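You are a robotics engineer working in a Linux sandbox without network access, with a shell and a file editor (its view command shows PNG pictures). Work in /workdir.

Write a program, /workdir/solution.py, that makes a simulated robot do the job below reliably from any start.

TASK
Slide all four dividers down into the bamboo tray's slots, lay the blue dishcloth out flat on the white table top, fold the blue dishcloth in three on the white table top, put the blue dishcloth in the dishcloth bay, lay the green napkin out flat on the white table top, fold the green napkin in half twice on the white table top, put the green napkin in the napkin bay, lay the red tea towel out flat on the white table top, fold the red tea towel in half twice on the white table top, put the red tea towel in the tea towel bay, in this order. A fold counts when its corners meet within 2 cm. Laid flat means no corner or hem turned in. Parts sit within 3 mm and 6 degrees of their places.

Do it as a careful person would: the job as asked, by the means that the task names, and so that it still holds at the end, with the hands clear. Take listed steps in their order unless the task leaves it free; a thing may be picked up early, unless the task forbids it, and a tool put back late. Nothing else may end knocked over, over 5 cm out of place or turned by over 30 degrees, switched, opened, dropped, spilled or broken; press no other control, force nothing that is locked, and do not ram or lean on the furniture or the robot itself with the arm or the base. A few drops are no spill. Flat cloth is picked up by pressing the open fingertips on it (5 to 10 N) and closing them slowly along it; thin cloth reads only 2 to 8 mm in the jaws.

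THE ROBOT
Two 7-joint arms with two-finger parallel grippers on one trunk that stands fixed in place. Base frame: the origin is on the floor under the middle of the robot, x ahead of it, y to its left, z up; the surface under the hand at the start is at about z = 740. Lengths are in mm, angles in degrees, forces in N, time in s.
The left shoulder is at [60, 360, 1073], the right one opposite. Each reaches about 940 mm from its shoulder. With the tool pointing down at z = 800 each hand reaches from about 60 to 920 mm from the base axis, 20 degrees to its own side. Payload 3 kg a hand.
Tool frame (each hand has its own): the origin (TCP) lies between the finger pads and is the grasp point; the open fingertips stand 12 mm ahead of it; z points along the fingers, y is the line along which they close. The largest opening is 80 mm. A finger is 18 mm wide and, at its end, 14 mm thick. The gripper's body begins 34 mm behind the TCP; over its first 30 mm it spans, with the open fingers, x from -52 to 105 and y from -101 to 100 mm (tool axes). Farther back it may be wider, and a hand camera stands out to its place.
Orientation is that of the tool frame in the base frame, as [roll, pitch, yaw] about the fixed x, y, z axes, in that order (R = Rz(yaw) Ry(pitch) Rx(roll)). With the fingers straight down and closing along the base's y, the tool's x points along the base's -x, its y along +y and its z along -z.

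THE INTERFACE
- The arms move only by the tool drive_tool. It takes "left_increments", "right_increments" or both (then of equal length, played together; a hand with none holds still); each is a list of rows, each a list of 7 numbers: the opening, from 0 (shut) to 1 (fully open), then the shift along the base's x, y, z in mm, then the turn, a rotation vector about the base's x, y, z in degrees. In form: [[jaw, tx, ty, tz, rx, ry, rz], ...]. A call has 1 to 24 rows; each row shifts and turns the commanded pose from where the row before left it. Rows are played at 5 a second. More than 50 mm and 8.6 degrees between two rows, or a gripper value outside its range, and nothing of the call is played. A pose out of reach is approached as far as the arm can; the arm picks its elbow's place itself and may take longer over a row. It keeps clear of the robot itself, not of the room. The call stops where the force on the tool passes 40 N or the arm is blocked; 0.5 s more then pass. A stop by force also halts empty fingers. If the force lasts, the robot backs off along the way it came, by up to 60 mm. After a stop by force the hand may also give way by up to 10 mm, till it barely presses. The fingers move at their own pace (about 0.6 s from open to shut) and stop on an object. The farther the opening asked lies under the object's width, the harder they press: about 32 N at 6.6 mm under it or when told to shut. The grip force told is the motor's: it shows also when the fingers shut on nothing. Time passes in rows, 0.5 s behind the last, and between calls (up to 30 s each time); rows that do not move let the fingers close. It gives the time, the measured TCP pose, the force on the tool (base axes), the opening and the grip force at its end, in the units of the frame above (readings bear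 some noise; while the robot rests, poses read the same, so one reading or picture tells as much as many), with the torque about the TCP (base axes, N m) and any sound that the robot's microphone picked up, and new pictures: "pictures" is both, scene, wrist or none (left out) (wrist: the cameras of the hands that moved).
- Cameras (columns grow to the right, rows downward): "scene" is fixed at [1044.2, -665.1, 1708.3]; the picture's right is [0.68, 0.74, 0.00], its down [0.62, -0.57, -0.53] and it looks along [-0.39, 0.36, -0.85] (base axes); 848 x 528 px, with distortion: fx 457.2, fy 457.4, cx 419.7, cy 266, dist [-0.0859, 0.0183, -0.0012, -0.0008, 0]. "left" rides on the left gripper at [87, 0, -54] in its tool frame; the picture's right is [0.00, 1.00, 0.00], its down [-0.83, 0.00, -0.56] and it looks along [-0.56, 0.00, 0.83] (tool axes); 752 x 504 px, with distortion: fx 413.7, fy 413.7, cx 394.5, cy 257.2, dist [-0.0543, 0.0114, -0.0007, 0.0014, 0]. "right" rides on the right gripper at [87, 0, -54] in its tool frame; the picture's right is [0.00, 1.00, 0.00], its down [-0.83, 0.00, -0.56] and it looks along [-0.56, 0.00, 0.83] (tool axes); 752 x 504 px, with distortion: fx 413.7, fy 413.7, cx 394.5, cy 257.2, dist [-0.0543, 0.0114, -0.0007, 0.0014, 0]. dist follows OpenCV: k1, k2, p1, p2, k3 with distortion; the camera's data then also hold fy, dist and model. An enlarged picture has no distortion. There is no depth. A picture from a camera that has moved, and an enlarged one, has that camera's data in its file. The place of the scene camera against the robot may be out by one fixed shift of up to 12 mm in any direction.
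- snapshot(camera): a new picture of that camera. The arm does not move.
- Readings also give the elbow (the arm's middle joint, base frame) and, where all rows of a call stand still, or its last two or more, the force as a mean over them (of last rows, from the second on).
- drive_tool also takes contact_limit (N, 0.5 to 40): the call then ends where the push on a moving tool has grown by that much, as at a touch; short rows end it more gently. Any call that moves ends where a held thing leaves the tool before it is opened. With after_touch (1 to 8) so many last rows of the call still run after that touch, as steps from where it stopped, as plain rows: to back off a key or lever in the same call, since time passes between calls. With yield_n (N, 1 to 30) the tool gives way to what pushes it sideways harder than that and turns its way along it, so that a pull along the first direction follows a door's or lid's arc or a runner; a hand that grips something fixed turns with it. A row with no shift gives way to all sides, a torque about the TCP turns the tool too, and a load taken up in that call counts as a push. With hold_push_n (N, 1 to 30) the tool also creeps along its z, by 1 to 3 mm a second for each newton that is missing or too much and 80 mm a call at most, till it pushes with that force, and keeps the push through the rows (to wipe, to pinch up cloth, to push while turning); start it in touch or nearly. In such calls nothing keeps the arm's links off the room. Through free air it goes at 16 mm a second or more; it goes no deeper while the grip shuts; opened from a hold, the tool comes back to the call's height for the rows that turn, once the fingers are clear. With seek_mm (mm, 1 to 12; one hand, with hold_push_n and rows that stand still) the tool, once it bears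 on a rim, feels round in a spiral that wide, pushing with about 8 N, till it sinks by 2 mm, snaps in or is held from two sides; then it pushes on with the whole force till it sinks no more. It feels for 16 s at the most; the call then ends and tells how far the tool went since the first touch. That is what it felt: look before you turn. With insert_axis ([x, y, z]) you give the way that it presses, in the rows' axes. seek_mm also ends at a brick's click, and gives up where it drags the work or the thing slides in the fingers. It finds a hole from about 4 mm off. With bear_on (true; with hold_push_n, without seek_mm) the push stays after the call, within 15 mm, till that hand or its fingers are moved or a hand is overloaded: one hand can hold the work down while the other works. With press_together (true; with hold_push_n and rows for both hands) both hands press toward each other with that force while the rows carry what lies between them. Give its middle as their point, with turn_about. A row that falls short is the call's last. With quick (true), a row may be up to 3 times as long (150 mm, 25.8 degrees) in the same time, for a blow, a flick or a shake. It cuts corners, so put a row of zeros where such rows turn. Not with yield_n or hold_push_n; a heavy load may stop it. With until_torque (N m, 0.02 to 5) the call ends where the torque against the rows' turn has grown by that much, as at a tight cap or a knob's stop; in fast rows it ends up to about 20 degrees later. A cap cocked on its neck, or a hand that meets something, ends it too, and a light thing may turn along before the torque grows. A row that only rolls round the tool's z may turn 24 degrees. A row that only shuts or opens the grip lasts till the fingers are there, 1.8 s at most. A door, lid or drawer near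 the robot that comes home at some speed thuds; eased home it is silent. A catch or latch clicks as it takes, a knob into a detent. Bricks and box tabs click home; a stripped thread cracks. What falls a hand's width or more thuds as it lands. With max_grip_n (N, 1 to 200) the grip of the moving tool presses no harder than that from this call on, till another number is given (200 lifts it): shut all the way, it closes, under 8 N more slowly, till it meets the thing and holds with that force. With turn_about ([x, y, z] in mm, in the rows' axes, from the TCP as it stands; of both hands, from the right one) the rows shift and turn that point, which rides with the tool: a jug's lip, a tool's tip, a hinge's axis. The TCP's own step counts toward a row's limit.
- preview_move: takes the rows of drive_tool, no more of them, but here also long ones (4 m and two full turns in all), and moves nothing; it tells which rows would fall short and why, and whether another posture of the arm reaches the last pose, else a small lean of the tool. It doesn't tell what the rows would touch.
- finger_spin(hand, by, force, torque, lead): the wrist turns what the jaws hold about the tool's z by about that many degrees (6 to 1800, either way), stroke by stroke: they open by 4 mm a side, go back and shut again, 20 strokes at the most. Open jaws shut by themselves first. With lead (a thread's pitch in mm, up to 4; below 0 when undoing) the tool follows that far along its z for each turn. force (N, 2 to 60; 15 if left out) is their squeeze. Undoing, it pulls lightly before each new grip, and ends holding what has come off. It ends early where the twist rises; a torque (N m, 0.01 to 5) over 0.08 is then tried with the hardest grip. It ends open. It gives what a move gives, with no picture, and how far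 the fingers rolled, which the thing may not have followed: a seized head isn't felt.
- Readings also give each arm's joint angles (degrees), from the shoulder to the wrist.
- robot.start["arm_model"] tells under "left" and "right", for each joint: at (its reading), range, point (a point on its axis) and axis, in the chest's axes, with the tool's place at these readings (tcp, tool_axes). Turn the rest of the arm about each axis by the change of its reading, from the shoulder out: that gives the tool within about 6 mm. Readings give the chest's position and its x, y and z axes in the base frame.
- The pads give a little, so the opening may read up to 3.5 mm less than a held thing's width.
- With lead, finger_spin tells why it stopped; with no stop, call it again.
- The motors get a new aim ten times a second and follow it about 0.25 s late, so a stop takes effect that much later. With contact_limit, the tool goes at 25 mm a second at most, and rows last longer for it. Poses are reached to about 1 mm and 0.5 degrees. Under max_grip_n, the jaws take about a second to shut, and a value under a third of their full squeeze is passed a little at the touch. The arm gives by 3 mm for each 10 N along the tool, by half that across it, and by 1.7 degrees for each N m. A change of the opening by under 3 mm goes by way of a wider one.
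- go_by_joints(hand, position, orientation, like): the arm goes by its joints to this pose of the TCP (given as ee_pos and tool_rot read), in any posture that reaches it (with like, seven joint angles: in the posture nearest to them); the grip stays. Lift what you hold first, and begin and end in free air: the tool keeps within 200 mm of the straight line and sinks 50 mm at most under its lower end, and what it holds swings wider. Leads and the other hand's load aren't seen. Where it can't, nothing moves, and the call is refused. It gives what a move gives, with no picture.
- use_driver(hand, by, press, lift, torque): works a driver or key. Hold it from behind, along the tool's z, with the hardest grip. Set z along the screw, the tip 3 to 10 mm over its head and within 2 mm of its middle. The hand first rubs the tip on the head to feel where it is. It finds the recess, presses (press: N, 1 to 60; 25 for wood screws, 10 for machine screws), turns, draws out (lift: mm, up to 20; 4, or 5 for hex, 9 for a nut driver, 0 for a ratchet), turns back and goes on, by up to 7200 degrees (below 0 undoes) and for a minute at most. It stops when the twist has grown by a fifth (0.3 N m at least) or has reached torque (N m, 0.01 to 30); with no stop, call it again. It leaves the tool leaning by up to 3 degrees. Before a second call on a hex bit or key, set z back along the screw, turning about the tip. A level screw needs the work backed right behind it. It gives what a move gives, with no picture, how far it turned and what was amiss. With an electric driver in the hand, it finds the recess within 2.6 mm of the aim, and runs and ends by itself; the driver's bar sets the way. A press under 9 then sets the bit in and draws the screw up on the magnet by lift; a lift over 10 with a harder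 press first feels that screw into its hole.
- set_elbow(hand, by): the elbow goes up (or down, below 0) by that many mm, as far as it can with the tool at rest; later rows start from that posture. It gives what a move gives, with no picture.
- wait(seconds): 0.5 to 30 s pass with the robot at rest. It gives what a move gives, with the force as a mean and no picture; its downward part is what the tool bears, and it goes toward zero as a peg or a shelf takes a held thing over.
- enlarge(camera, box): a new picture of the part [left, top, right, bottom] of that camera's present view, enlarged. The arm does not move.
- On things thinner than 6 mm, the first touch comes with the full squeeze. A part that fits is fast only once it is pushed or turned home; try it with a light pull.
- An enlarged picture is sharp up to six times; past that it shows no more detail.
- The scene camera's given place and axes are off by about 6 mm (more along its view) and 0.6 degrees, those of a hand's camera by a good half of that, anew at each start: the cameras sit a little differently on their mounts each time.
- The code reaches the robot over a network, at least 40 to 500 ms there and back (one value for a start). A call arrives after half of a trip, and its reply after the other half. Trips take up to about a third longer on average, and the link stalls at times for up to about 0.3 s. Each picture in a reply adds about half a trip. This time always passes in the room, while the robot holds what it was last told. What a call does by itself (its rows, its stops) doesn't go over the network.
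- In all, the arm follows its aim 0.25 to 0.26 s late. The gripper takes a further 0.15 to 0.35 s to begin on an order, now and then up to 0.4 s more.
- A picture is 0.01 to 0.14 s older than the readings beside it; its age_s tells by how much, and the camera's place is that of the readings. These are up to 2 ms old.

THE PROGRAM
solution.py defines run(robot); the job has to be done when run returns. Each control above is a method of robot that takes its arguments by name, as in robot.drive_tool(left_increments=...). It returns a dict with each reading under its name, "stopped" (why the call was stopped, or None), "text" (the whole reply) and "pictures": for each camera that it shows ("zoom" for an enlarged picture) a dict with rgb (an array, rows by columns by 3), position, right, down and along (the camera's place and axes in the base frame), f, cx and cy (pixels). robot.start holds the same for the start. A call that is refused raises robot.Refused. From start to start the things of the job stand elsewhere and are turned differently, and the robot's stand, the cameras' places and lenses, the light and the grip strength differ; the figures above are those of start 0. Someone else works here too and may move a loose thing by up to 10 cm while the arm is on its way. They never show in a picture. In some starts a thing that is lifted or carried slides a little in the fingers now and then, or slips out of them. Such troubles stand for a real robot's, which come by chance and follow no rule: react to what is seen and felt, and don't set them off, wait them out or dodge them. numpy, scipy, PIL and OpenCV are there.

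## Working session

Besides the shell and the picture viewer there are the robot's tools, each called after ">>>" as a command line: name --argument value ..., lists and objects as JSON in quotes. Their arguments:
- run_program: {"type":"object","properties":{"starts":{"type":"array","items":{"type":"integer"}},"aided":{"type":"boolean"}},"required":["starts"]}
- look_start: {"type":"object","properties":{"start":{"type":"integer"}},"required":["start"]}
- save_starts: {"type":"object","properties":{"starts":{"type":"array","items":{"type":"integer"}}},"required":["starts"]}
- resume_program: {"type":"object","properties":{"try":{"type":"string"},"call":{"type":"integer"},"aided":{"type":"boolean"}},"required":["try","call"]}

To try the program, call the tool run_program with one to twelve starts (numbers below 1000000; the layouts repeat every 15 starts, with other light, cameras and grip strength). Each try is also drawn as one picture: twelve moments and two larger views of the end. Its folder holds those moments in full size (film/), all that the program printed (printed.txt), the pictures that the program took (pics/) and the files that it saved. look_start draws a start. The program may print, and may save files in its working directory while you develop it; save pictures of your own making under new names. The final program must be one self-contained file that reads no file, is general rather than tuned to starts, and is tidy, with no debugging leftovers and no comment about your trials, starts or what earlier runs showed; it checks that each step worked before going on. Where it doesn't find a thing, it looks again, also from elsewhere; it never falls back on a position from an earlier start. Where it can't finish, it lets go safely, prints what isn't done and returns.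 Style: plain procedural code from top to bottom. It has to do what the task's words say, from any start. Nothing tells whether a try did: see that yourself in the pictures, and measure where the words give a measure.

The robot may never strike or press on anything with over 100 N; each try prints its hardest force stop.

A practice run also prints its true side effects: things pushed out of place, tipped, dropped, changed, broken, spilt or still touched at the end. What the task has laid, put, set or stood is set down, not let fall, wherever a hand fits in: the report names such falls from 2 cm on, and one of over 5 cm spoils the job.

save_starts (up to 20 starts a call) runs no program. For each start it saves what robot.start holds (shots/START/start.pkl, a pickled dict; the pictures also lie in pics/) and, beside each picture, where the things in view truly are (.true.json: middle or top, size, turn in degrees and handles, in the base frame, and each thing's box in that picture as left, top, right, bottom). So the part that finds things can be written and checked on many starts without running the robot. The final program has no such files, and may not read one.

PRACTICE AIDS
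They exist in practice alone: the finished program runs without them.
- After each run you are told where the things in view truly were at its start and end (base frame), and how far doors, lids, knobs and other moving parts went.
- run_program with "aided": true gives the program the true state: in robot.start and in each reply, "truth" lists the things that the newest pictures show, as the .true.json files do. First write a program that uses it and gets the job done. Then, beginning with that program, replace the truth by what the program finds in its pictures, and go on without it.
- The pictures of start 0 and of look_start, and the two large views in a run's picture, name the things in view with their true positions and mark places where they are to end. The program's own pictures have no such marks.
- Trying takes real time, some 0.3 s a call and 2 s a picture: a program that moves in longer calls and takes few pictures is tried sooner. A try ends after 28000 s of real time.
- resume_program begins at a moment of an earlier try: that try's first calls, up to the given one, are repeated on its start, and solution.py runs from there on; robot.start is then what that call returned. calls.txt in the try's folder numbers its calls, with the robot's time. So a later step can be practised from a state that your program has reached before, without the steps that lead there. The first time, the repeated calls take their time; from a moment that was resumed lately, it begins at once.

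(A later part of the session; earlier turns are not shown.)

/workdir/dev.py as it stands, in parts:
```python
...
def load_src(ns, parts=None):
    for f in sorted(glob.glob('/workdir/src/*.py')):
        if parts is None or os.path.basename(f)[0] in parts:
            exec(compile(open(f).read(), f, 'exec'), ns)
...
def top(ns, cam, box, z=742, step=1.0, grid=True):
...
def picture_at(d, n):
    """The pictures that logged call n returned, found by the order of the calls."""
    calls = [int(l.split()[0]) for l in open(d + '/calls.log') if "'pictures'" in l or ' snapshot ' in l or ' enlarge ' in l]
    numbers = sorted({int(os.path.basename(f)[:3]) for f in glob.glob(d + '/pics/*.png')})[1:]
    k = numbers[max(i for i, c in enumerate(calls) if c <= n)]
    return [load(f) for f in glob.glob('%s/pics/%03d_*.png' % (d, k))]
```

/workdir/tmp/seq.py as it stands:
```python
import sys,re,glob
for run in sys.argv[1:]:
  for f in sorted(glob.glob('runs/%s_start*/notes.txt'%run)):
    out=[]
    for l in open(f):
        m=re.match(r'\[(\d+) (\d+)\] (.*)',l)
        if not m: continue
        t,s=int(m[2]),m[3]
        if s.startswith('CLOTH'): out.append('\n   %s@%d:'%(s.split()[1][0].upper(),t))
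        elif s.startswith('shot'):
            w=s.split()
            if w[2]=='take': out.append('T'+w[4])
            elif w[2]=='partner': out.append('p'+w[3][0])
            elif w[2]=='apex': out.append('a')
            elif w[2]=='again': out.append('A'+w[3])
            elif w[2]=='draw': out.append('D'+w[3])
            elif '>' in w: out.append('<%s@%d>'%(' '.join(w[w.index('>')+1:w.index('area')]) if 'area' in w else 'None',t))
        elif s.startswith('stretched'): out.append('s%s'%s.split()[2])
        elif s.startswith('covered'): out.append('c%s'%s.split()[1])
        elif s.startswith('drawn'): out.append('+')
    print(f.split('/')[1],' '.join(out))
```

```bash
cd /workdir && cat src/e_outline.py src/i_run.py src/b_camera.py; cat exp14.py; cat dev.py
```

```text
# ---------------------------------------------------------------- seeing the cloths

# For each cloth: the range of its hue and the least depth of its colour, its short and long side, the length of outline
# that gives a hem's direction, the fingers' gap that pinches up one layer, how far beside a corner it is taken so that
# its other corners don't hang on one another, the least opening on a pinch of two layers, and whether it is folded in three.
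CLOTHS = {
    "blue dishcloth": dict(hue=(-160, -100), depth=0.24, sides=(250, 250), leg=12, gap=49, beside=0, double=6.0, thirds=True),
    "green napkin": dict(hue=(105, 165), depth=0.2, sides=(250, 250), leg=12, gap=42, beside=58, double=2.15, thirds=False),
    "red tea towel": dict(hue=(-20, 20), depth=0.15, sides=(260, 370), leg=24, gap=42, beside=0, double=2.9, thirds=False),
}


def colour_test(name):
    def test(logs):
        hue, depth = hue_and_depth(logs)
        low, high = CLOTHS[name]["hue"]
        return (hue > low) & (hue < high) & (depth > CLOTHS[name]["depth"]) & (logs.max(-1) > -1.7)
    return test


def divider_mask(view):
    """The pixels that show the dividers in the tray, whose wood can pass for red."""
    mask = np.zeros(view["valid"].shape, np.uint8)
    for box, _ in tray_shape()[len(TRAY):]:
        corners = placed(state["tray"], list(itertools.product(*(np.reshape(box, (3, 2)) + [-3, 3]))))
        cv2.fillConvexPoly(mask, cv2.convexHull(np.int32(project(view, corners))), 1)
    return mask


def outline_of(view, name, z=TABLE + 2):
    """The cloth's outline, anticlockwise in steps of 1 mm, and for each point whether the picture is cut off there."""
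    x, y = view["position"][:2]
    box = (state["edge"] - 90, 1160, max(y - 620, state["tray"][1] - 200), min(y + 620, state["tray"][1] + 1120))
    pixels = project(view, plane_grid(box, z))
    shown = sample(view["valid"], pixels) > 0.99
    mask = cv2.morphologyEx(np.uint8(colour_test(name)(sample(view["logs"], pixels)) & shown), cv2.MORPH_OPEN, np.ones((2, 2)))
    if name == "red tea towel":
        mask[sample(divider_mask(view), pixels) > 0] = 0
        mask = cv2.morphologyEx(mask, cv2.MORPH_CLOSE, cv2.getStructuringElement(cv2.MORPH_ELLIPSE, (45, 45)))
    contours = cv2.findContours(mask, cv2.RETR_EXTERNAL, cv2.CHAIN_APPROX_NONE)[0]
    if not contours or max(map(cv2.contourArea, contours)) < 600:
        return None, None
    cells = max(contours, key=cv2.contourArea)[:, 0, ::-1]
    cut = cv2.erode(np.uint8(shown), np.ones((7, 7)), borderValue=0)[tuple(cells.T)] == 0
    points = ndimage.gaussian_filter1d(cells + [box[0] - 0.5, box[2] - 0.5], 1.0, axis=0, mode="wrap")
    run = np.r_[0, np.cumsum(np.linalg.norm(np.diff(points, axis=0), axis=1))]
    steps = np.arange(0, run[-1] + 0.5)
    outline = np.column_stack([np.interp(steps, run, points[:, 0]), np.interp(steps, run, points[:, 1]), 0 * steps + z])
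    return outline, np.interp(steps, run, cut) > 0


def area_of(outline):
    return cv2.contourArea(np.float32(outline[:, :2]))


def middle_of(outline):
    moments = cv2.moments(np.float32(outline[:, :2]))
    return np.array([moments["m10"] / moments["m00"], moments["m01"] / moments["m00"], TABLE])


def corners_of(outline, cut, span=12):
    """The outline's corners, those most like a true corner of the cloth first.

    Each has its tip, the bearing that leads from there into the cloth, its angle and its rating from 0 to 1."""
    def shifted(k):
        return np.roll(outline, -k, 0)

    ahead, behind = shifted(9) - outline, outline - shifted(-9)
    bend = np.degrees(np.arctan2(np.cross(behind, ahead)[:, 2], (ahead * behind).sum(1)))
    peaks = (bend == ndimage.maximum_filter1d(bend, 17, mode="wrap")) & (bend > 35)
    corners = []
    for i in np.flatnonzero(peaks & ~ndimage.maximum_filter1d(cut, 21, mode="wrap")):
        lines, straight = [], []
        for side in (1, -1):
            leg = outline.take(i + side * np.arange(3, 60), 0, mode="wrap")
            start, direction = leg[:span].mean(0), unit(leg[span - 3:span + 1].mean(0) - leg[:4].mean(0))
            astray = np.abs(np.cross(leg - start, direction)[:, 2]) > span / 12 + 0.12 * np.arange(len(leg))
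            lines.append((start, direction))
            straight.append(3 + np.r_[astray, True].argmax())
        (a, u), (b, v) = lines
        angle = (bearing(v) - bearing(u)) % 360
        if 10 < angle < 150:
            tip = a + u * np.cross(b - a, v)[2] / np.cross(u, v)[2]
            blunt = np.linalg.norm(outline - tip, axis=1).min() * math.sin(math.radians(angle / 2)) / 0.7
            rating = (math.exp(-((angle - 88) / (45 if angle < 88 else 25)) ** 2) * math.exp(-(max(blunt - span / 10, 0) / 1.8) ** 2)
                      * min(1, min(straight) / 28) * min(1, 0.4 + sum(straight) / 150))
            corners.append({"tip": outline[i], "inward": bearing(u) + angle / 2, "angle": angle, "rating": rating})
    return sorted(corners, key=lambda c: -c["rating"])


def covers(outline, points):
    """Whether each point lies within the outline."""
    origin = outline[:, :2].min(0) - 2
    mask = np.zeros(np.int32(np.ptp(outline[:, :2], axis=0) + 5), np.uint8)
    cv2.fillPoly(mask, [np.int32(outline[:, 1::-1] - origin[::-1] + 0.5)], 1)
    cells = np.clip(np.int32(np.asarray(points)[..., :2] - origin + 0.5), 0, np.array(mask.shape) - 1)
    return mask[cells[..., 0], cells[..., 1]] > 0


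def quadrangle_of(outline):
    """The corners (near right, far right, far left, near left) in which the outline's four sides would meet."""
    box = np.array([at(p, outline[0, 2]) for p in cv2.boxPoints(cv2.minAreaRect(np.float32(outline[:, :2])))])
    box = box[np.argsort([bearing(p - box.mean(0)) for p in box])]
    box = np.roll(box, -np.argmin(box[:, 0] + box[:, 1]), 0)
    for _ in range(2):
        sides = np.roll(box, -1, 0) - box
        lengths = np.linalg.norm(sides, axis=1)
        along = ((outline[:, None] - box) * sides).sum(2) / lengths ** 2
        nearest = np.abs(np.cross(outline[:, None] - box, sides)[..., 2] / lengths).argmin(1)
        lines = []
        for k in range(4):
            points = outline[(nearest == k) & (np.abs(along[:, k] - 0.5) < 0.44), :2]
            if len(points) < 10:
                return box
            line = cv2.fitLine(np.float32(points), cv2.DIST_HUBER, 1.5, 0.01, 0.01).ravel()
            lines.append((at(line[2:], outline[0, 2]), at(line[:2], 0)))
        crossings = [(a, u, b, v, np.cross(u, v)[2]) for (a, u), (b, v) in zip(lines[-1:] + lines[:-1], lines)]
        if min(abs(c[4]) for c in crossings) < 0.5:
            return box
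        box = np.array([a + u * np.cross(b - a, v)[2] / sine for a, u, b, v, sine in crossings])
    return box


def side_lengths(corners):
    """The lengths of the right, far, left and near side."""
    return np.linalg.norm(np.roll(corners, -1, 0) - corners, axis=1)


def departure(outline, corners):
    """How far the outline strays from the quadrangle, and the quadrangle's corners from the outline."""
    polygon = np.float32(corners[:, :2])
    astray = max(abs(cv2.pointPolygonTest(polygon, tuple(map(float, p[:2])), True)) for p in outline[::3])
    return astray, max(np.linalg.norm(outline - c, axis=1).min() for c in corners)


def seen_along(corners, direction):
    """The same corners, beginning with the side that runs most nearly along this bearing."""
    sides = np.roll(corners, -1, 0) - corners
    return np.roll(corners, -np.argmax(sides @ heading(direction) / side_lengths(corners)), 0)


def inner_points(outline):
    """Points of the table within the outline, and how far in each of them is."""
    low, high = outline.min(0) - 4, outline.max(0) + 4
    grid = plane_grid((low[0], high[0], low[1], high[1]), TABLE, 2.0)
    depths = 2 * ndimage.distance_transform_edt(covers(outline, grid))
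    return grid[depths > 0], depths[depths > 0]


def weave_of(view, outline, place):
    """The bearing, give or take right angles, along which the cloth's checks run near a place."""
    points, depths = inner_points(outline)
    points = points[np.argsort(np.linalg.norm(points - place, axis=1) + 1000 * (depths < 7))[:900]] + 2 * UP
    shade = [sample(view["logs"], project(view, points + 3 * heading(angle)))[:, 1] for angle in (0, 180, 90, 270)]
    slopes = shade[0] - shade[1] + 1j * (shade[2] - shade[3])
    return np.angle((slopes ** 4 / (np.abs(slopes) ** 2 + 1e-9)).sum(), deg=True) / 4


# ---------------------------------------------------------------- the job

def do_job():
    """Work through the job in its order, till a step can't be done."""
    state["home"] = state["tray"].copy()
    filled = put_in_dividers()
    put_tray_back()
    if filled:
        calibrate_left_camera()
        names = list(CLOTHS)
        for k, name in enumerate(names):
            clear_work_area(names[k + 1:])
            if put_away(name) != "in its bay":
                break
        put_tray_back()


def left_undone():
    """Take a last look at the tray, and list what isn't as the job asks."""
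    view, undone = locate_tray(), []
    if view is None:
        return ["the last check, since the tray wasn't found"]
    edges = [len(fit_outline([view], [divider], state["tray"], (2,), free=[])[1]) for divider in tray_shape()[len(TRAY):]]
    note("edges", edges)
    if len(edges) < 4 or min(edges) < 15:
        undone.append("slide all four dividers into the tray's slots")
    for name in CLOTHS:
        outline, _ = see_cloth(name, bay_place(name), 400)
        shot("last", outline, fold=True)
        if outline is None or stage_of(name, outline, 20) != "in its bay":
            undone.append(f"lay out and fold the {name} and put it in its bay")
    return undone


def run(robot):
    begin(robot)
    undone = ["the whole job, since the tray wasn't found"]
    try:
        if survey():
            do_job()
            undone = left_undone()
    except robot.Refused as refusal:
        undone = [f"the rest of the job, since a move was refused: {refusal}"]
        set_down_cloth()
    go(both(*map(park, HANDS)))
    for step in undone:
        print("Not done:", step)


# ---------------------------------------------------------------- cameras

def project(cam, points):
    """Pixel coordinates of points of the base frame."""
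    d = np.asarray(points, float) - cam["position"]
    depth = np.maximum(d @ cam["along"], 1.0)
    x, y = np.clip(d @ cam["right"] / depth, -1.4, 1.4), np.clip(d @ cam["down"] / depth, -1.4, 1.4)
    if cam.get("dist") is not None:
        k1, k2, p1, p2, k3 = cam["dist"]
        r2 = x * x + y * y
        gain = 1 + r2 * (k1 + r2 * (k2 + r2 * k3))
        x, y = (x * gain + 2 * p1 * x * y + p2 * (r2 + 2 * x * x),
                y * gain + p1 * (r2 + 2 * y * y) + 2 * p2 * x * y)
    return np.stack([cam["f"] * x + cam["cx"], cam.get("fy", cam["f"]) * y + cam["cy"]], -1)


def sample(image, pixels, outside=0):
    """Values of a picture at an array of pixel coordinates."""
    pixels = np.asarray(pixels, np.float32)
    grid = pixels.reshape(-1, pixels.shape[-2], 2)
    values = cv2.remap(image, grid, None, cv2.INTER_LINEAR, borderValue=(outside,) * 3)
    return values.reshape(pixels.shape[:-1] + image.shape[2:])


def plane_grid(box, z, step=1.0):
    """Points of a level plane; rows run along x and columns along y."""
    xs, ys = np.meshgrid(np.arange(box[0], box[1], step), np.arange(box[2], box[3], step), indexing="ij")
    return np.stack([xs, ys, np.full_like(xs, z, dtype=float)], -1)


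def remounted(cam, mount):
    """The camera shifted and turned in its own axes by three lengths and three angles."""
    axes = np.column_stack([cam["right"], cam["down"], cam["along"]])
    turned = axes @ Rotation.from_rotvec(mount[3:], degrees=True).as_matrix()
    return {**cam, "position": cam["position"] + axes @ mount[:3],
            "right": turned[:, 0], "down": turned[:, 1], "along": turned[:, 2]}


def finger_mask(cam, gap):
    """The pixels of a hand's camera that its own fingers may cover."""
    c, s = math.cos(math.radians(CAMERA_PITCH)), math.sin(math.radians(CAMERA_PITCH))
    own = {**cam, "position": CAMERA_IN_TOOL, "right": np.array([0.0, 1.0, 0.0]),
           "down": np.array([-c, 0.0, -s]), "along": np.array([-s, 0.0, c])}
    mask = np.zeros(cam["rgb"].shape[:2], np.uint8)
    for side in (-1, 1):
        corners = [(x, side * (gap / 2 + y), z) for x in (-12, 12)
                   for y, z in ((-4, 14), (17, 14), (-4, -10), (18, -3), (4, -30), (38, -30))]
        cv2.fillConvexPoly(mask, cv2.convexHull(np.int32(project(own, corners))), 1)
    return mask > 0


def make_view(camera, cam, valid):
    """A picture with the table's colour taken as white; valid marks the pixels that can be trusted."""
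    rgb = cam["rgb"].astype(np.float32) + 4
    spread = np.log(rgb.max(2) / rgb.min(2))
    light = rgb.mean(2)
    bright = valid & (light > 0.6 * np.percentile(light[valid], 90)) & (rgb.max(2) < 250)
    pale = bright & (spread < np.clip(np.percentile(np.r_[spread[bright], 0], 15) + 0.1, 0.33, 0.55))
    if pale.sum() > 2000:
        state["white"][camera] = np.median(rgb[pale], 0)
    colour = (rgb / state["white"].get(camera, np.percentile(light, 90))).astype(np.float32)
    # An overexposed channel is at least as bright as the others, and red outshines green on anything yellowish.
    least = np.repeat(colour.max(2, keepdims=True), 3, 2)
    least[..., 0] = np.maximum(least[..., 0], colour[..., 1] * (colour[..., 1] / colour[..., 2]) ** 0.6)
    colour = np.where(rgb > 252, least, colour)
    logs = np.log(cv2.GaussianBlur(colour, (0, 0), 0.7))
    return {**cam, "colour": colour, "logs": logs, "valid": valid.astype(np.float32)}


def view_of(hand):
    """The newest picture of a hand's camera, ready for measuring."""
    picture = state["reply"]["pictures"].get(hand) or state["robot"].snapshot(camera=hand)["pictures"][hand]
    cam = remounted(picture, state["mount"][hand])
    return make_view(hand, cam, ~finger_mask(cam, opening(hand)))


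def scene_view(corners):
    """A new picture of the scene camera, ready for measuring the part of the table within these corners."""
    cam = state["robot"].snapshot(camera="scene")["pictures"]["scene"]
    within = cv2.fillConvexPoly(np.zeros(cam["rgb"].shape[:2], np.uint8), np.int32(project(cam, corners)), 1)
    return make_view("scene", cam, within > 0)


def look(hand, target, height, yaw, *others, tilts=(0, 12, 24, 34)):
    """Bring a hand's camera over the target and take a picture; others are waypoints of the other hand."""
    go(both(way(hand, *viewpoint(hand, target, height, yaw, tilts), 80, speed=450), *others), pictures="wrist")
    return view_of(hand)


def seen(view, points):
    return sample(view["valid"], project(view, points)) > 0.99


def hue_and_depth(logs):
    """The hue (0 is red, 45 orange, 90 yellow) and the depth of a colour, whatever the light on it."""
    red, yellow = logs[..., 0] - logs[..., 1], logs[..., 1] - logs[..., 2]
    return np.degrees(np.arctan2(yellow, red)), np.hypot(red, yellow)


def is_bamboo(logs):
    hue, depth = hue_and_depth(logs)
    return (hue > 47) & (hue < 80) & (depth > 0.3)


def is_walnut(logs, yellowest=44):
    hue, depth = hue_and_depth(logs)
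    return (hue > 8) & (hue < yellowest) & (depth > 0.17)


def is_table(logs):
    return (np.ptp(logs, axis=-1) < 0.22) & (logs.mean(-1) > -1.1)


def table_map(views, box, z, step, test):
    """Per point of a level plane, the share of the pictures showing it in which it passes the test; nan if none does."""
    grid = plane_grid(box, z, step)
    votes, count = 0.0, 0.0
    for view in views:
        pixels = project(view, grid)
        shown = sample(view["valid"], pixels) > 0.99
        votes, count = votes + shown * test(sample(view["logs"], pixels)), count + shown
    return np.where(count > 0, votes / np.maximum(count, 1), np.nan)
import sys, time, os, traceback
sys.path.insert(0, '/workdir')
import dev
dev.load_src(globals()); dev.hooks(globals())
plain_shot = shot
def shot(tag, outline, corners=(), marks=(), fold=False):
    plain_shot(tag, outline, corners, marks, fold)
    if fold and outline is not None:
        if not tag.startswith('crumpled'):
            close_up(middle_of(outline), 0.62 * np.ptp(outline, axis=0).max() + 40, 't')
        if not tag.endswith(('crumpled', 'bay')):
            state['robot'].cap = max(state['robot'].cap, min(state['robot'].now + 70, 1010))
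def run(robot):
    robot = dev.Logged(robot); begin(robot)
    k = state['k'] = int(os.getcwd().split('start')[-1])
    blue, green, red = CLOTHS
    order = ([blue, green, red], [green, red], [red, green])[k % 3]
    state['watched'] = ('towed',); state['close ups'] = True
    robot.cap = 900
    try:
        survey(); state['home'] = state['tray'].copy()
        note('DIVIDERS', put_in_dividers()); put_tray_back(); calibrate_left_camera()
        if k % 3: dev.bin_cloth(globals(), blue)
        for n, name in enumerate(order):
            if robot.now > 800: break
            if n == 0 or name == green and k % 3 == 0: clear_work_area([red] if name == green else [green, red])
            note('CLOTH', name)
            note('RESULT', name, put_away(name))
        robot.cap = 1000
        put_tray_back(); note('UNDONE', left_undone())
    except dev.Cap:
        note('CAPPED')
    except Exception:
        note(traceback.format_exc())
"""Development helpers: loads the source parts into one namespace and logs the calls."""
import glob, time, json, os, pickle
import numpy as np, cv2
def load_src(ns, parts=None):
    for f in sorted(glob.glob('/workdir/src/*.py')):
        if parts is None or os.path.basename(f)[0] in parts:
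            exec(compile(open(f).read(), f, 'exec'), ns)
class Logged:
    def __init__(s, robot):
        s.r = robot; s.start = robot.start; s.Refused = robot.Refused; s.t0 = time.time(); s.n = 0; s.now = 0; s.cap = 1e9
        s.log = open('calls.log', 'w'); s.truth = robot.start.get('truth')
    def __getattr__(s, name):
        def call(**kw):
            if s.now > s.cap: raise Cap()
            r = getattr(s.r, name)(**kw); s.n += 1; s.now = r.get('time') or s.now
            if r.get('truth'): s.truth = r['truth']
            opts = {k: v for k, v in kw.items() if 'increments' not in k}
            hs = [h for h in ('left', 'right') if h + '_increments' in kw]
            nrows = len(kw[hs[0] + '_increments']) if hs else 0
            line = '%d real %.0f sim %s %s rows %d %s' % (s.n, time.time() - s.t0, r.get('time'), name, nrows, opts)
            for h in hs:
                line += ' | %s %s %s f %s w %s' % (h[0], r[h + '_ee_pos'], r[h + '_tool_rot'], r.get(h + '_mean force', r[h + '_force']), r[h + '_grip_width']) + ' j ' + str([round(a) for a in r[h + '_joint angles']])
            if hs:
                tail = r['text'].split('chest axes')[-1].split('\n', 1)
                if len(tail) > 1: line += ' || ' + tail[1].replace('\n', ' / ')[:170]
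                odd = [l for l in r['text'].split('chest axes')[0].split('\n') if l and not l.startswith(('time', 'left_', 'right_', 'chest')) and 'joints allow' not in l]
                if odd: line += ' ## ' + ' / '.join(odd)[:250]
            s.log.write(line + '\n'); s.log.flush()
            return r
        return call
def things(truth, name): return [t for t in truth if t['name'] == name]
def load(f):
    c = json.load(open(f[:-4] + '.json'))
    c = {k: (np.array(v) if isinstance(v, list) else v) for k, v in c.items()}
    c['rgb'] = cv2.imread(f)[..., ::-1].copy()
    return c
def top(ns, cam, box, z=742, step=1.0, grid=True):
    im = ns['sample'](cam['rgb'], ns['project'](cam, ns['plane_grid'](box, z, step)))[..., ::-1].copy()
    if grid:
        for x in range(int(np.ceil(box[0] / 50) * 50), int(box[1]), 50):
            r = int((x - box[0]) / step); cv2.putText(im, str(x), (0, r + 4), 0, 0.35, (0, 0, 255), 1)
            for y in range(int(np.ceil(box[2] / 50) * 50), int(box[3]), 50):
                c = int((y - box[2]) / step); cv2.drawMarker(im, (c, r), (0, 0, 0), cv2.MARKER_CROSS, 3)
        for y in range(int(np.ceil(box[2] / 50) * 50), int(box[3]), 50):
            cv2.putText(im, str(y), (int((y - box[2]) / step) - 10, 10), 0, 0.35, (0, 0, 255), 1)
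    return im
def quiet(ns):
    """Send the program's prints to notes.txt."""
    import builtins
    f = open('notes.txt', 'w'); np.set_printoptions(precision=2, suppress=True, linewidth=200)
    def p(*a):
        r = ns['state'].get('robot'); builtins.print('[%s]' % getattr(r, 'n', ''), *a, file=f, flush=True)
    ns['print'] = p; cv2.setNumThreads(1)
def draw(ns, view, outline, corners=(), marks=(), text='', half=None):
    c = (outline.min(0) + outline.max(0)) / 2; h = half or max(np.ptp(outline, axis=0).max() / 2 + 25, 130)
    box = (c[0] - h, c[0] + h, c[1] - h, c[1] + h); k = 2 * h / 460
    im = top(ns, view, box, 742, k)
    px = lambda p: (int((p[1] - box[2]) / k), int((p[0] - box[0]) / k))
    for p in outline[::3]: cv2.circle(im, px(p), 0, (0, 255, 255))
    for q in corners:
        if q['rating'] > 0.04:
            cv2.line(im, px(q['tip']), px(q['tip'] - 10 * ns['heading'](q['inward'])), (0, 0, 0), 1)
            cv2.putText(im, '%d/%d' % (q['rating'] * 100, q['angle']), px(q['tip'] - 14 * ns['heading'](q['inward']) - [0, 10, 0]), 0, 0.45, (160, 0, 160), 1)
    for p in marks: cv2.circle(im, px(p), 8, (0, 200, 255), 2)
    cv2.putText(im, text, (30, 30), 0, 0.55, (0, 0, 0), 2)
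    return im[:460, :460]
class Cap(Exception): pass
def dump_dividers(ns):
    """Practice only: get the dividers out of the work area by the true state."""
    st, go, way, tool, at = ns['state'], ns['go'], ns['way'], ns['tool'], ns['at']
    y = st['tray'][1]
    for rep in range(7):
        ns['look']('right', (640, y + 330), 480, 90)
        ds = [d for d in things(st['robot'].truth, 'tray divider') if d['centre'][1] > y + 200 and d['centre'][2] > 700]
        if not ds: break
        for d in sorted(ds, key=lambda d: d['centre'][0]):
            p = at(d['centre'], max(d['centre'][2] + 10, 754)); a = d['yaw'] % 180
            lean = next((l for l in range(0, 40, 2) if ns['reach_margin']('right', p, tool(a, l, a - 90)) > 0), 40)
            R = tool(a, lean, a - 90)
            go(way('right', p - 70 * R[:, 2], R, 36 if d['centre'][2] > 755 else 56, speed=600), way('right', p - 50 * R[:, 2], rows=2), way('right', p, speed=150), way('right', jaw=0))
            if st['reply']['stopped'] or ns['opening']('right') < 5:
                go(way('right', jaw=50), way('right', p + [0, 0, 100])); break
            go(way('right', p + [-20, 0, 100], speed=300), way('right', [560 + 10 * ds.index(d), y - 200, 880], tool(0), speed=600), way('right', jaw=70))
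def bin_cloth(ns, name, to=None):
    st, go, way, at = ns['state'], ns['go'], ns['way'], ns['at']
    t = things(st['robot'].start['truth'], name)[0]; p = at(t['centre'], 760)
    h = 'left' if to is not None else 'right'
    if h == 'right' and ns['reach_margin'](h, p, ns['DOWN']) < -30:
        bin_cloth(ns, name, np.array([620., 0, 0])); p = np.array([620., 0, 760])
    yaw = ns['tool'](-90 * ns['SIDE'][h])
    go(ns['both'](ns['carry'](h, p + [0, 0, 90], yaw, jaw=70, speed=500), ns['park'](ns['OTHER'][h])), ns['carry'](h, p + [0, 0, 6], yaw, speed=150), way(h, jaw=0))
    to = np.array([560 + 170 * (name[0] == 'g'), st['tray'][1] - 255, 0]) if to is None else to
    go(ns['carry'](h, at(p, 990), yaw), ns['carry'](h, at(to, 990), yaw, speed=400), ns['carry'](h, at(to, 835), yaw), way(h, jaw=70), ns['carry'](h, at(to, 950), yaw, speed=400))
def sweep_dividers(ns):
    """Practice only: shove the dividers off the near edge, by the true state."""
    st, go, way, tool, at = ns['state'], ns['go'], ns['way'], ns['tool'], ns['at']
    y = st['tray'][1]
    ds = [d for d in things(st['robot'].start['truth'], 'tray divider')]
    for rep in range(3):
        if not ds: break
        d = max(ds, key=lambda d: d['centre'][0]); x = d['centre'][0] + abs(np.cos(np.radians(d['yaw']))) * 60 + 30
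        yy = d['centre'][1] if rep else np.mean([e['centre'][1] for e in ds])
        R = ns['reaching']('right', np.array([x, yy, 775]), tool(0))
        go(way('right', [x, yy, 850], R, 80, speed=600), way('right', [x, yy, 772], speed=300), way('right', [min(x, 780), yy, 770], tool(0), speed=240), way('right', [435, yy, 770], speed=240), way('right', [435, yy, 900], speed=600))
        ns['look']('right', (640, y + 330), 480, 90)
        ds = [d for d in things(st['robot'].truth, 'tray divider') if d['centre'][1] > y + 190 and d['centre'][2] > 700]

def resumed(ns, robot, edge=460, y=-505):
    robot = Logged(robot); ns['begin'](robot); st = ns['state']
    st.update(edge=edge, tray=np.array([752., y, 740, 0, 0, 0]), drop=5, n=0, k=0, bite=0, press=7, watch=lambda tag: None); st['way round'] = 1
    return robot
def zoom(ns, p, half=110):
    st = ns['state']; cam = st['scene']; c = ns['project'](cam, np.array(p, float))
    r = st['robot'].enlarge(camera='scene', box=[int(max(c[0] - half, 0)), int(max(c[1] - half * 0.62, 0)), int(min(c[0] + half, 848)), int(min(c[1] + half * 0.62, 528))])
    st['z'] = st.get('z', 0) + 1
    cv2.imwrite('z%02d.png' % st['z'], r['pictures']['zoom']['rgb'][..., ::-1])
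def restore(ns, folder):
    """Practice only: the calibration that an earlier try printed."""
    import re
    st = ns['state']
    for line in open('/workdir/runs/%s/notes.txt' % folder):
        groups = [np.array(g.split(), float) for g in re.findall(r'\[([-0-9. e]+)\]', line)[1:]]
        if ' calibrated ' in line:
            st['tray'] = groups[0]; st['mount']['right'] = groups[1]; st['edge'] = float(line.split()[-1])
        elif re.match(r'\[\d+\] left \d+ \[', line): st['mount']['left'] = groups[0]

def hooks(ns, to_file=True):
    """note, shot and watch for the development lines of src/."""
    import builtins
    st = ns['state']; f = open('notes.txt', 'w') if to_file else None
    np.set_printoptions(precision=1, suppress=True, linewidth=250, legacy='1.25'); cv2.setNumThreads(1)
    def tidy(a):
        if isinstance(a, (float, np.floating)): return round(float(a), 2)
        if isinstance(a, dict): return {k: tidy(v) for k, v in a.items()}
        if isinstance(a, (list, tuple)): return [tidy(v) for v in a]
        return a
    def note(*a):
        builtins.print('[%s %.0f]' % (getattr(st.get('robot'), 'n', ''), st['reply']['time']), *map(tidy, a), file=f, flush=True)
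    plain = ns['view_of']
    def view_of(hand):
        st['view'] = plain(hand); return st['view']
    def shot(tag, outline, corners=(), marks=(), fold=False):
        if outline is None: return note('shot', tag, None)
        st['n'] = st.get('n', 0) + 1; q = ns['quadrangle_of'](outline)
        note('shot', st['n'], tag, 'area', round(ns['area_of'](outline)), 'at', q.mean(0)[:2], ns['side_lengths'](q), np.array(ns['departure'](outline, q)))
        if 'view' in st:
            cv2.imwrite('%s%02d.png' % ('f' if fold else 'r', st['n']), draw(ns, st['view'], outline, corners, marks, '%s %s' % (st.get('k', ''), tag), 110 if fold and np.ptp(outline, axis=0).max() < 205 else None))
    def watch(tag, half):
        if tag not in st.get('watched', ()): return
        if 'scene' not in st: st['scene'] = st['robot'].snapshot(camera='scene')['pictures']['scene']
        hs = [h for h in ns['HANDS'] if ns['aim'](h)[2] < 5] or ns['HANDS']
        p = np.mean([ns['position'](h) for h in hs], 0); p[2] = (p[2] + 740) / 2
        zoom(ns, p, half); note('watch', tag, st['z'], [ns['opening'](h) for h in hs])
    def close_up(p, half, tag):
        hand = [h for h in ns['HANDS'] if h in st['reply'].get('pictures', {})]
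        if 'view' not in st or not st.get('close ups'): return
        hand = min(ns['HANDS'], key=lambda h: np.linalg.norm(ns['position'](h) - st['view']['position']))
        c = ns['project'](st['view'], np.array(p, float)); c = np.clip(c, [half, half * 0.67], [752 - half, 504 - half * 0.67])
        r = st['robot'].enlarge(camera=hand, box=[int(c[0] - half), int(c[1] - half * 0.67), int(c[0] + half), int(c[1] + half * 0.67)])
        cv2.imwrite('c%02d%s.png' % (st['n'], tag), r['pictures']['zoom']['rgb'][..., ::-1])
    ns.update(close_up=close_up, flaw=lambda p: close_up(p, 70, 'w'))
    ns.update(note=note, print=note, view_of=view_of, shot=shot, watch=watch)

def drop_cloth(ns, name):
    """Practice only: get a cloth out of the way, wherever it is."""
    st, go, way, at = ns['state'], ns['go'], ns['way'], ns['at']
    ns['set_down_cloth']()
    for _ in range(2):
        outline, _ = ns['see_cloth'](name, ns['work_place'](650), 520)
        if outline is None: return
        h = ns['take_heap'](outline, outline.mean(0))
        if h:
            p, R, _ = ns['aim'](h); to = np.array([330., 150 * ns['SIDE'][h], 0])
            go(ns['carry'](h, at(p, 960), R), ns['carry'](h, at(to, 960), R), way(h, at(to, 820)), way(h, jaw=70), way(h, at(to, 1000)))
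            return

def picture_at(d, n):
    """The pictures that logged call n returned, found by the order of the calls."""
    calls = [int(l.split()[0]) for l in open(d + '/calls.log') if "'pictures'" in l or ' snapshot ' in l or ' enlarge ' in l]
    numbers = sorted({int(os.path.basename(f)[:3]) for f in glob.glob(d + '/pics/*.png')})[1:]
    k = numbers[max(i for i, c in enumerate(calls) if c <= n)]
    return [load(f) for f in glob.glob('%s/pics/%03d_*.png' % (d, k))]
```

```bash
cd /workdir && python3 tmp/seq.py 040; cat tmp/ag.py; cat tmp/apx.py
```

```text
040_start192 
   B@297: T0.47 pF s336 a s202 c0.99 D0.68 + A0.97 s220 c1.0 D0.76 + <flat@470> <folded@499> <in its bay@536> 
   G@542: T0.21 pF s334 a s208 c0.33 pB s248 pT s228 c0.64 pF s244 c0.44 pB s270 T0.48 pF
040_start193 
   G@212: T0.34 pB s299 a s176 c0.99 D0.63 + A0.84 s208 c1.0 D0.76 + <flat@385> <folded once@412> <folded@465> <in its bay@506> 
   R@506: T0.23 pF s433 a s337 c1.0 D0.83 + <flat@648> <folded once@678> <folded@721> <in its bay@773>
040_start194 
   R@250: T0.18 pF s432 a s311 c1.0 D0.74 + A0.97 s349 c1.0 D0.77 + A1.02 s346 c1.0 D0.71 + <flat@489> <folded once@522> <folded@565> <in its bay@617> 
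   G@617: T0.21 pF s323 a s190 c1.0 D0.71 + <flat@743> <folded once@779> <folded@825> <in its bay@866>
040_start195 
   B@218: T0.45 pF s337 a s185 c1.0 D0.80 + <flat@331> <folded@354> <in its bay@392> 
   G@398: T0.22 pB s290 a s185 c1.0 D0.71 + <flat@515> <folded once@547> <folded@594> <in its bay@632> 
   R@632: T0.18 pF s400 a s307 c0.9 D0.55 + A0.89 s338 c1.0 D0.77 + A1.03 s352 c1.0 D0.76 + <flat@865> <folded once@892> <folded@940> <in its bay@988>
040_start196 
   G@202: T0.28 pB s224 c0.02 pT s251 pF s258 a s187 c0.99 D0.67 + A0.98 s193 c1.0 D0.76 + <flat@445> <folded once@474> <crumpled@523> T0.27 pF s244 c0.65 pB s301 a s205 c0.97 D0.73 + <flat@682> <folded once@708> <folded once@726> <folded once@746> <crumpled@790> T0.27 pB s295 a s177 c1.0 D0.76 + A0.98
040_start197 
   R@291: T0.22 pF s370 pF s438 a s305 c1.0 D0.76 + A0.98 s355 c1.0 D0.85 + A1.02 s355 c1.0 D0.71 + <flat@520> <folded once@550> <folded@591> <in its bay@633> 
   G@633: T0.25 pB pB s281 a s184 c1.0 D0.71 + <flat@765> <folded once@796> <folded@845> <in its bay@877>
040_start198 
   B@271: T0.46 pF s333 a a s172 c1.0 D0.77 + <flat@409> <folded@436> <in its bay@471> 
   G@476: T0.22 pF s308 a pF s291 a s179 c0.99 D0.63 + <flat@656> <crumpled@685> A0.95 s229 c1.0 D0.73 + A1.01 s224 c1.0 D0.74 + T1.03 s211 c1.0 D0.81 + A1.01 s230 c1.0 D0.71 + A1.02
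040_start199 
   G@202: T0.35 pF s334 a s204 c1.0 D0.74 + A0.97 s229 c1.0 D0.76 + <flat@361> <folded once@395> <crumpled@435> T0.27 pF s246 pT pT s266 a s182 c0.99 D0.61 + T0.95 pB s286 a pF s211 c0.78 
   R@741: T0.19 pF s390 a s331 c1.0 D0.70 + <flat@864> <folded once@891> <crumpled@934> T0.27 T0.26
040_start200 
   R@252: T0.19 pF s394 a s324 c1.0 D0.79 + <flat@390> <crumpled@420> T0.49 T0.48 pF s349 c0.12 pT s357 c0.02 pF s347 c0.74 pT s410 a s314 c0.99 D0.67 + A0.99 s345 c1.0 D0.70 + A1.00 s345 c1.0 D0.70 + T1.00 s337 c1.0 D0.83 + <flat@897> <flat@925> <folded once@964> <folded@1007>
040_start201 
   B@239: T0.45 pF s330 a s183 c1.0 D0.77 + <flat@350> <folded@375> <in its bay@407> 
   G@412: T0.18 pF s164 c0.23 pT s261 a pT s249 pF s248 pT s198 c0.56 T0.23 pF pT T0.21 pF s263 a s175 c1.0 D0.59 + T0.81 s314 a a
040_start202 
   G@249: T0.31 pB s300 a s191 c0.94 D0.62 + A0.79 s200 c1.0 D0.76 + <flat@410> <folded once@436> <folded@476> <in its bay@515> 
   R@515: T0.23 pF s386 a s361 c0.92 D0.76 + A0.95 s349 c0.99 D0.70 + <flat@695> <folded once@723> <folded@772> <in its bay@820>
040_start203 
   R@219: T0.20 pF s395 a s228 c1.0 D0.83 + D1.00 + D1.02 + A1.02 s434 c0.0 T0.25 pF s218 c0.12 pT s422 a s207 c1.0 D0.89 + D0.99 + A1.01 s352 c1.0 D0.76 + <flat@638> <crumpled@661> A0.99 s349 c1.0 D0.78 + <flat@714> <folded once@741> <crumpled@797> T0.22 pF s432 a s336 c1.0
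import sys,glob,re,cv2,numpy as np
ims=[]
for d in sorted(glob.glob('runs/%s_start*'%sys.argv[1])):
    L=open(d+'/notes.txt').read().split('\n')
    cloth=''
    for i,l in enumerate(L):
        if 'CLOTH' in l: cloth=l
        m=re.search(r'shot (\d+) (again|take \d+ (0.[89]|1\.))',l)
        if m and sys.argv[2] in cloth:
            im=cv2.resize(cv2.imread(d+'/r%02d.png'%int(m.group(1))),(400,400),interpolation=cv2.INTER_AREA)
            ims.append(im)
o=int(sys.argv[3]) if len(sys.argv)>3 else 0
ims=ims[o:o+16]
while len(ims)%4: ims.append(ims[0]*0)
cv2.imwrite('tmp/m.png',np.vstack([np.hstack(ims[i:i+4]) for i in range(0,len(ims),4)]))
import sys,glob,re,cv2,numpy as np
ims=[]
for d in sorted(glob.glob('runs/%s_start*'%sys.argv[1])):
    L=open(d+'/notes.txt').read().split('\n')
    if sys.argv[2] not in ' '.join(l for l in L if 'CLOTH' in l): continue
    for i,l in enumerate(L):
        m=re.search(r'shot (\d+) %s'%sys.argv[3],l)
        if m:
            txt=''
            for n in L[i+1:]:
                if ' shot ' in n: break
                if ' stretched ' in n: txt+=' s'+n.split('stretched')[1][4:20]
                if ' covered ' in n: txt+=' c'+n.split()[3]
            im=cv2.resize(cv2.imread(d+'/r%02d.png'%int(m.group(1))),(320,320),interpolation=cv2.INTER_AREA)
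            cv2.putText(im,txt,(3,310),0,0.55,(255,0,0),2); ims.append(im)
ims=ims[:25]
while len(ims)%5: ims.append(ims[0]*0)
cv2.imwrite('tmp/m.png',np.vstack([np.hstack(ims[i:i+5]) for i in range(0,len(ims),5)]))
```

```bash
cd /workdir && cp -r src old/src_1610 && python3 tmp/ag.py 040 red && grep -h -E "shot [0-9]+ (again|take [0-9]+ (0.[89]|1\.))" runs/040_start*/notes.txt | cut -c1-170
```

```text
[171 418] shot 6 again 0.97 area 60445 at [646.4 -69.3] [247.8 242.7 249.3 246.7] [13.7 20.2]
[129 327] shot 5 again 0.84 area 52735 at [633.1  22.8] [234.4 186.7 254.  262.5] [19.3 17.4]
[147 387] shot 6 again 0.97 area 93397 at [616.   53.4] [266.1 347.4 263.  368.5] [23.7 32.7]
[167 441] shot 8 again 1.02 area 98008 at [617.5  50.1] [266.3 372.2 264.2 370.2] [ 9.9 14.5]
[292 759] shot 21 again 0.89 area 85884 at [618.2 -66.9] [290.1 280.2 246.7 389.1] [16.8 28.1]
[312 812] shot 23 again 1.03 area 99386 at [613.7 -41.2] [265.2 373.3 267.  376.1] [ 9.  13.2]
[172 401] shot 7 again 0.98 area 60967 at [608.7 -69.6] [253.5 242.1 246.4 247. ] [ 9.4 13. ]
[367 896] shot 26 again 0.98 area 61165 at [613.4 -17.5] [248.8 248.9 248.1 243.8] [ 8.8 11.5]
[206 434] shot 7 again 0.98 area 94543 at [616.5 -57. ] [264.2 344.2 267.6 376.1] [18.1 22.4]
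[226 477] shot 9 again 1.02 area 98139 at [619.9 -58. ] [264.  370.1 264.7 374.6] [ 7.6 11.4]
[269 689] shot 18 again 0.95 area 59162 at [611.   72.5] [243.  251.3 241.  242.9] [ 8.1 10. ]
[290 736] shot 20 again 1.01 area 63251 at [618.4  51.6] [254.8 251.6 250.7 253.2] [13.8 14.2]
[311 792] shot 22 take 0 1.03 area 64506 at [616.3  58.9] [256.7 256.  253.3 253.5] [ 9.8 13.9]
[331 845] shot 24 again 1.01 area 63275 at [619.2  79.6] [252.1 256.1 252.1 248.9] [14.2 20.3]
[352 894] shot 26 again 1.02 area 63686 at [619.1  53.3] [252.8 254.8 253.8 251.7] [14.1 20.3]
[139 307] shot 5 again 0.97 area 60459 at [607.   85.6] [248.  241.  247.1 247.5] [5.2 9. ]
[251 609] shot 16 take 1 0.95 area 59359 at [618.8  13.8] [244.8 237.4 250.3 252.3] [14.4 21. ]
[267 731] shot 16 again 0.99 area 94927 at [620.5  30.6] [258.3 363.7 260.4 371.3] [ 9.1 11.8]
[287 786] shot 18 again 1.00 area 96166 at [617.6  48.2] [260.8 367.6 262.8 371.5] [9.7 9.7]
[308 842] shot 20 take 1 1.00 area 96662 at [617.2  57. ] [260.9 369.8 265.6 367.5] [10.3 14. ]
[339 835] shot 23 take 3 0.81 area 50937 at [620.8  50.2] [248.8 218.9 251.1 190.1] [12.6 12.3]
[155 363] shot 5 again 0.79 area 49198 at [600.8 -11.6] [232.7 179.6 261.6 250.5] [22.8 36.7]
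[262 642] shot 15 again 0.95 area 91554 at [627.7 -47.4] [222.  370.7 272.4 373.8] [7.5 9.4]
[159 365] shot 8 again 1.02 area 97792 at [662.8 -80.9] [371.4 268.9 372.  260.7] [11.4  7.5]
[247 583] shot 15 again 1.01 area 96709 at [654.2 -68.2] [371.8 267.2 371.4 256.9] [14.1  8. ]
[278 664] shot 19 again 0.99 area 95527 at [621.7 -33.9] [260.8 367.4 254.5 376.8] [ 7.6 11.3]
```

View /workdir/tmp/m.png

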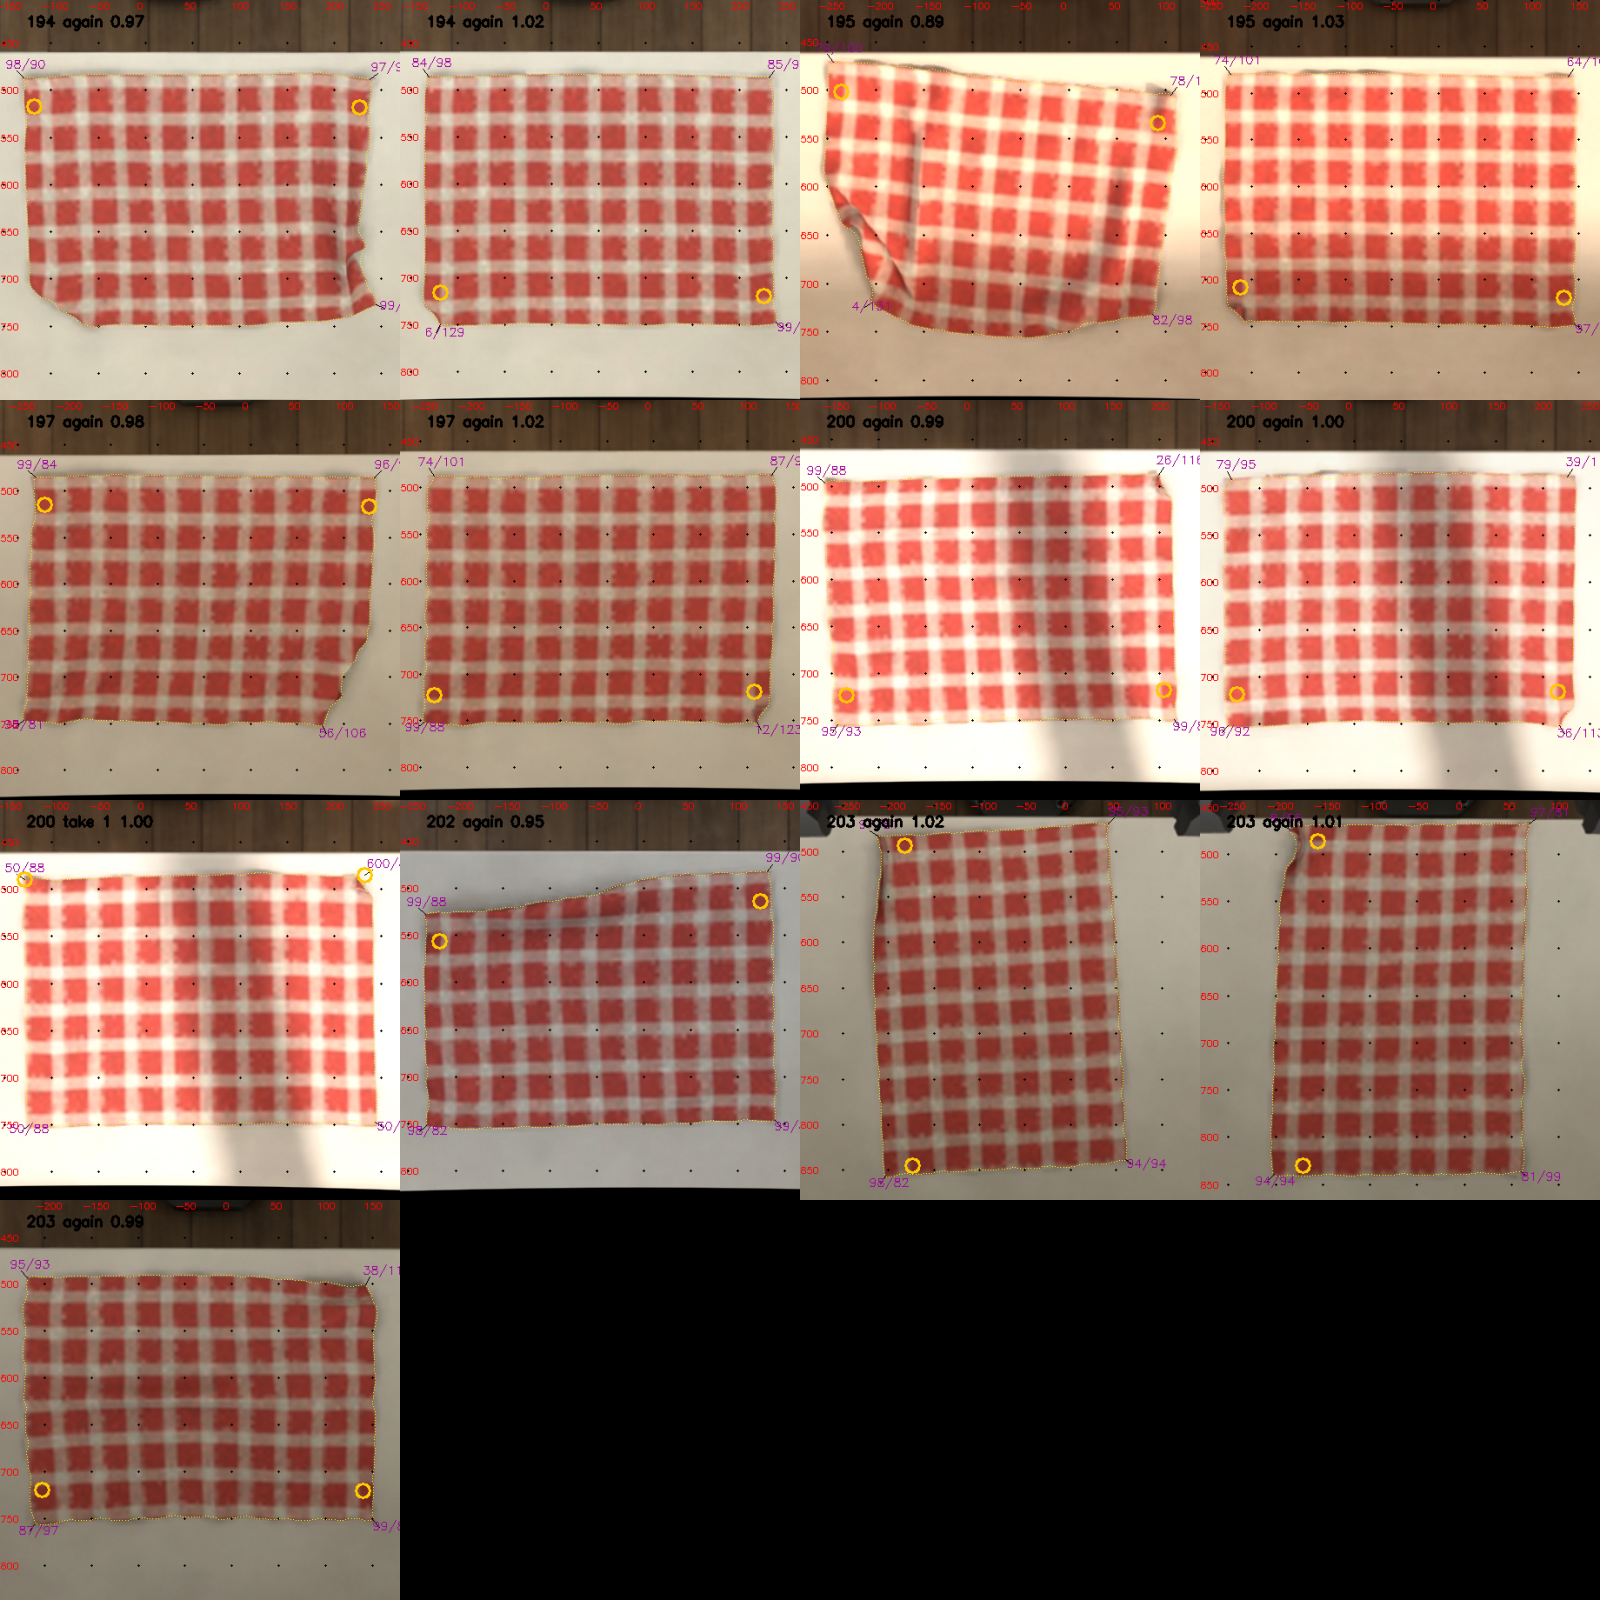

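```bash
cd /workdir && cat > tmp/cov.py <<'EOF'
import sys,glob,re,cv2,numpy as np
sys.path.insert(0,'/workdir')
import dev
ns={}; dev.load_src(ns)
ims=[]
lo,hi=float(sys.argv[1]),float(sys.argv[2])
for run in sys.argv[3:]:
  for d in sorted(glob.glob('runs/%s_start*'%run)):
    L=open(d+'/notes.txt').read().split('\n')
    y=None
    for i,l in enumerate(L):
        if ' calibrated ' in l: y=float(re.findall(r'\[([-0-9. e]+)\]', l)[1].split()[1])+505
        if ' stretched ' in l: span=l.split()[4]
        m=re.match(r'\[(\d+) \d+\] covered ([0-9.]+) True',l)
        if m and lo<=float(m.group(2))<=hi:
            cam=dev.picture_at(d,int(m.group(1)))[0]
            yy=np.clip(y or 0,-60,60)
            im=dev.top(ns,cam,(380,780,yy-250,yy+250),742,1.25)
            nxt=next((n for n in L[i+1:] if ' shot ' in n),'').split('shot')[-1][3:16]
            cv2.putText(im,'%s c%s s%s %s'%(d[-3:],m.group(2),span,nxt),(30,310),0,0.6,(255,0,0),2); ims.append(im)
ims=ims[:20]
while len(ims)%4: ims.append(ims[0]*0)
cv2.imwrite('tmp/m.png',np.vstack([np.hstack(ims[i:i+4]) for i in range(0,len(ims),4)]))
EOF
python3 tmp/cov.py 0.3 0.95 040 039
```

```text
(no output)
```

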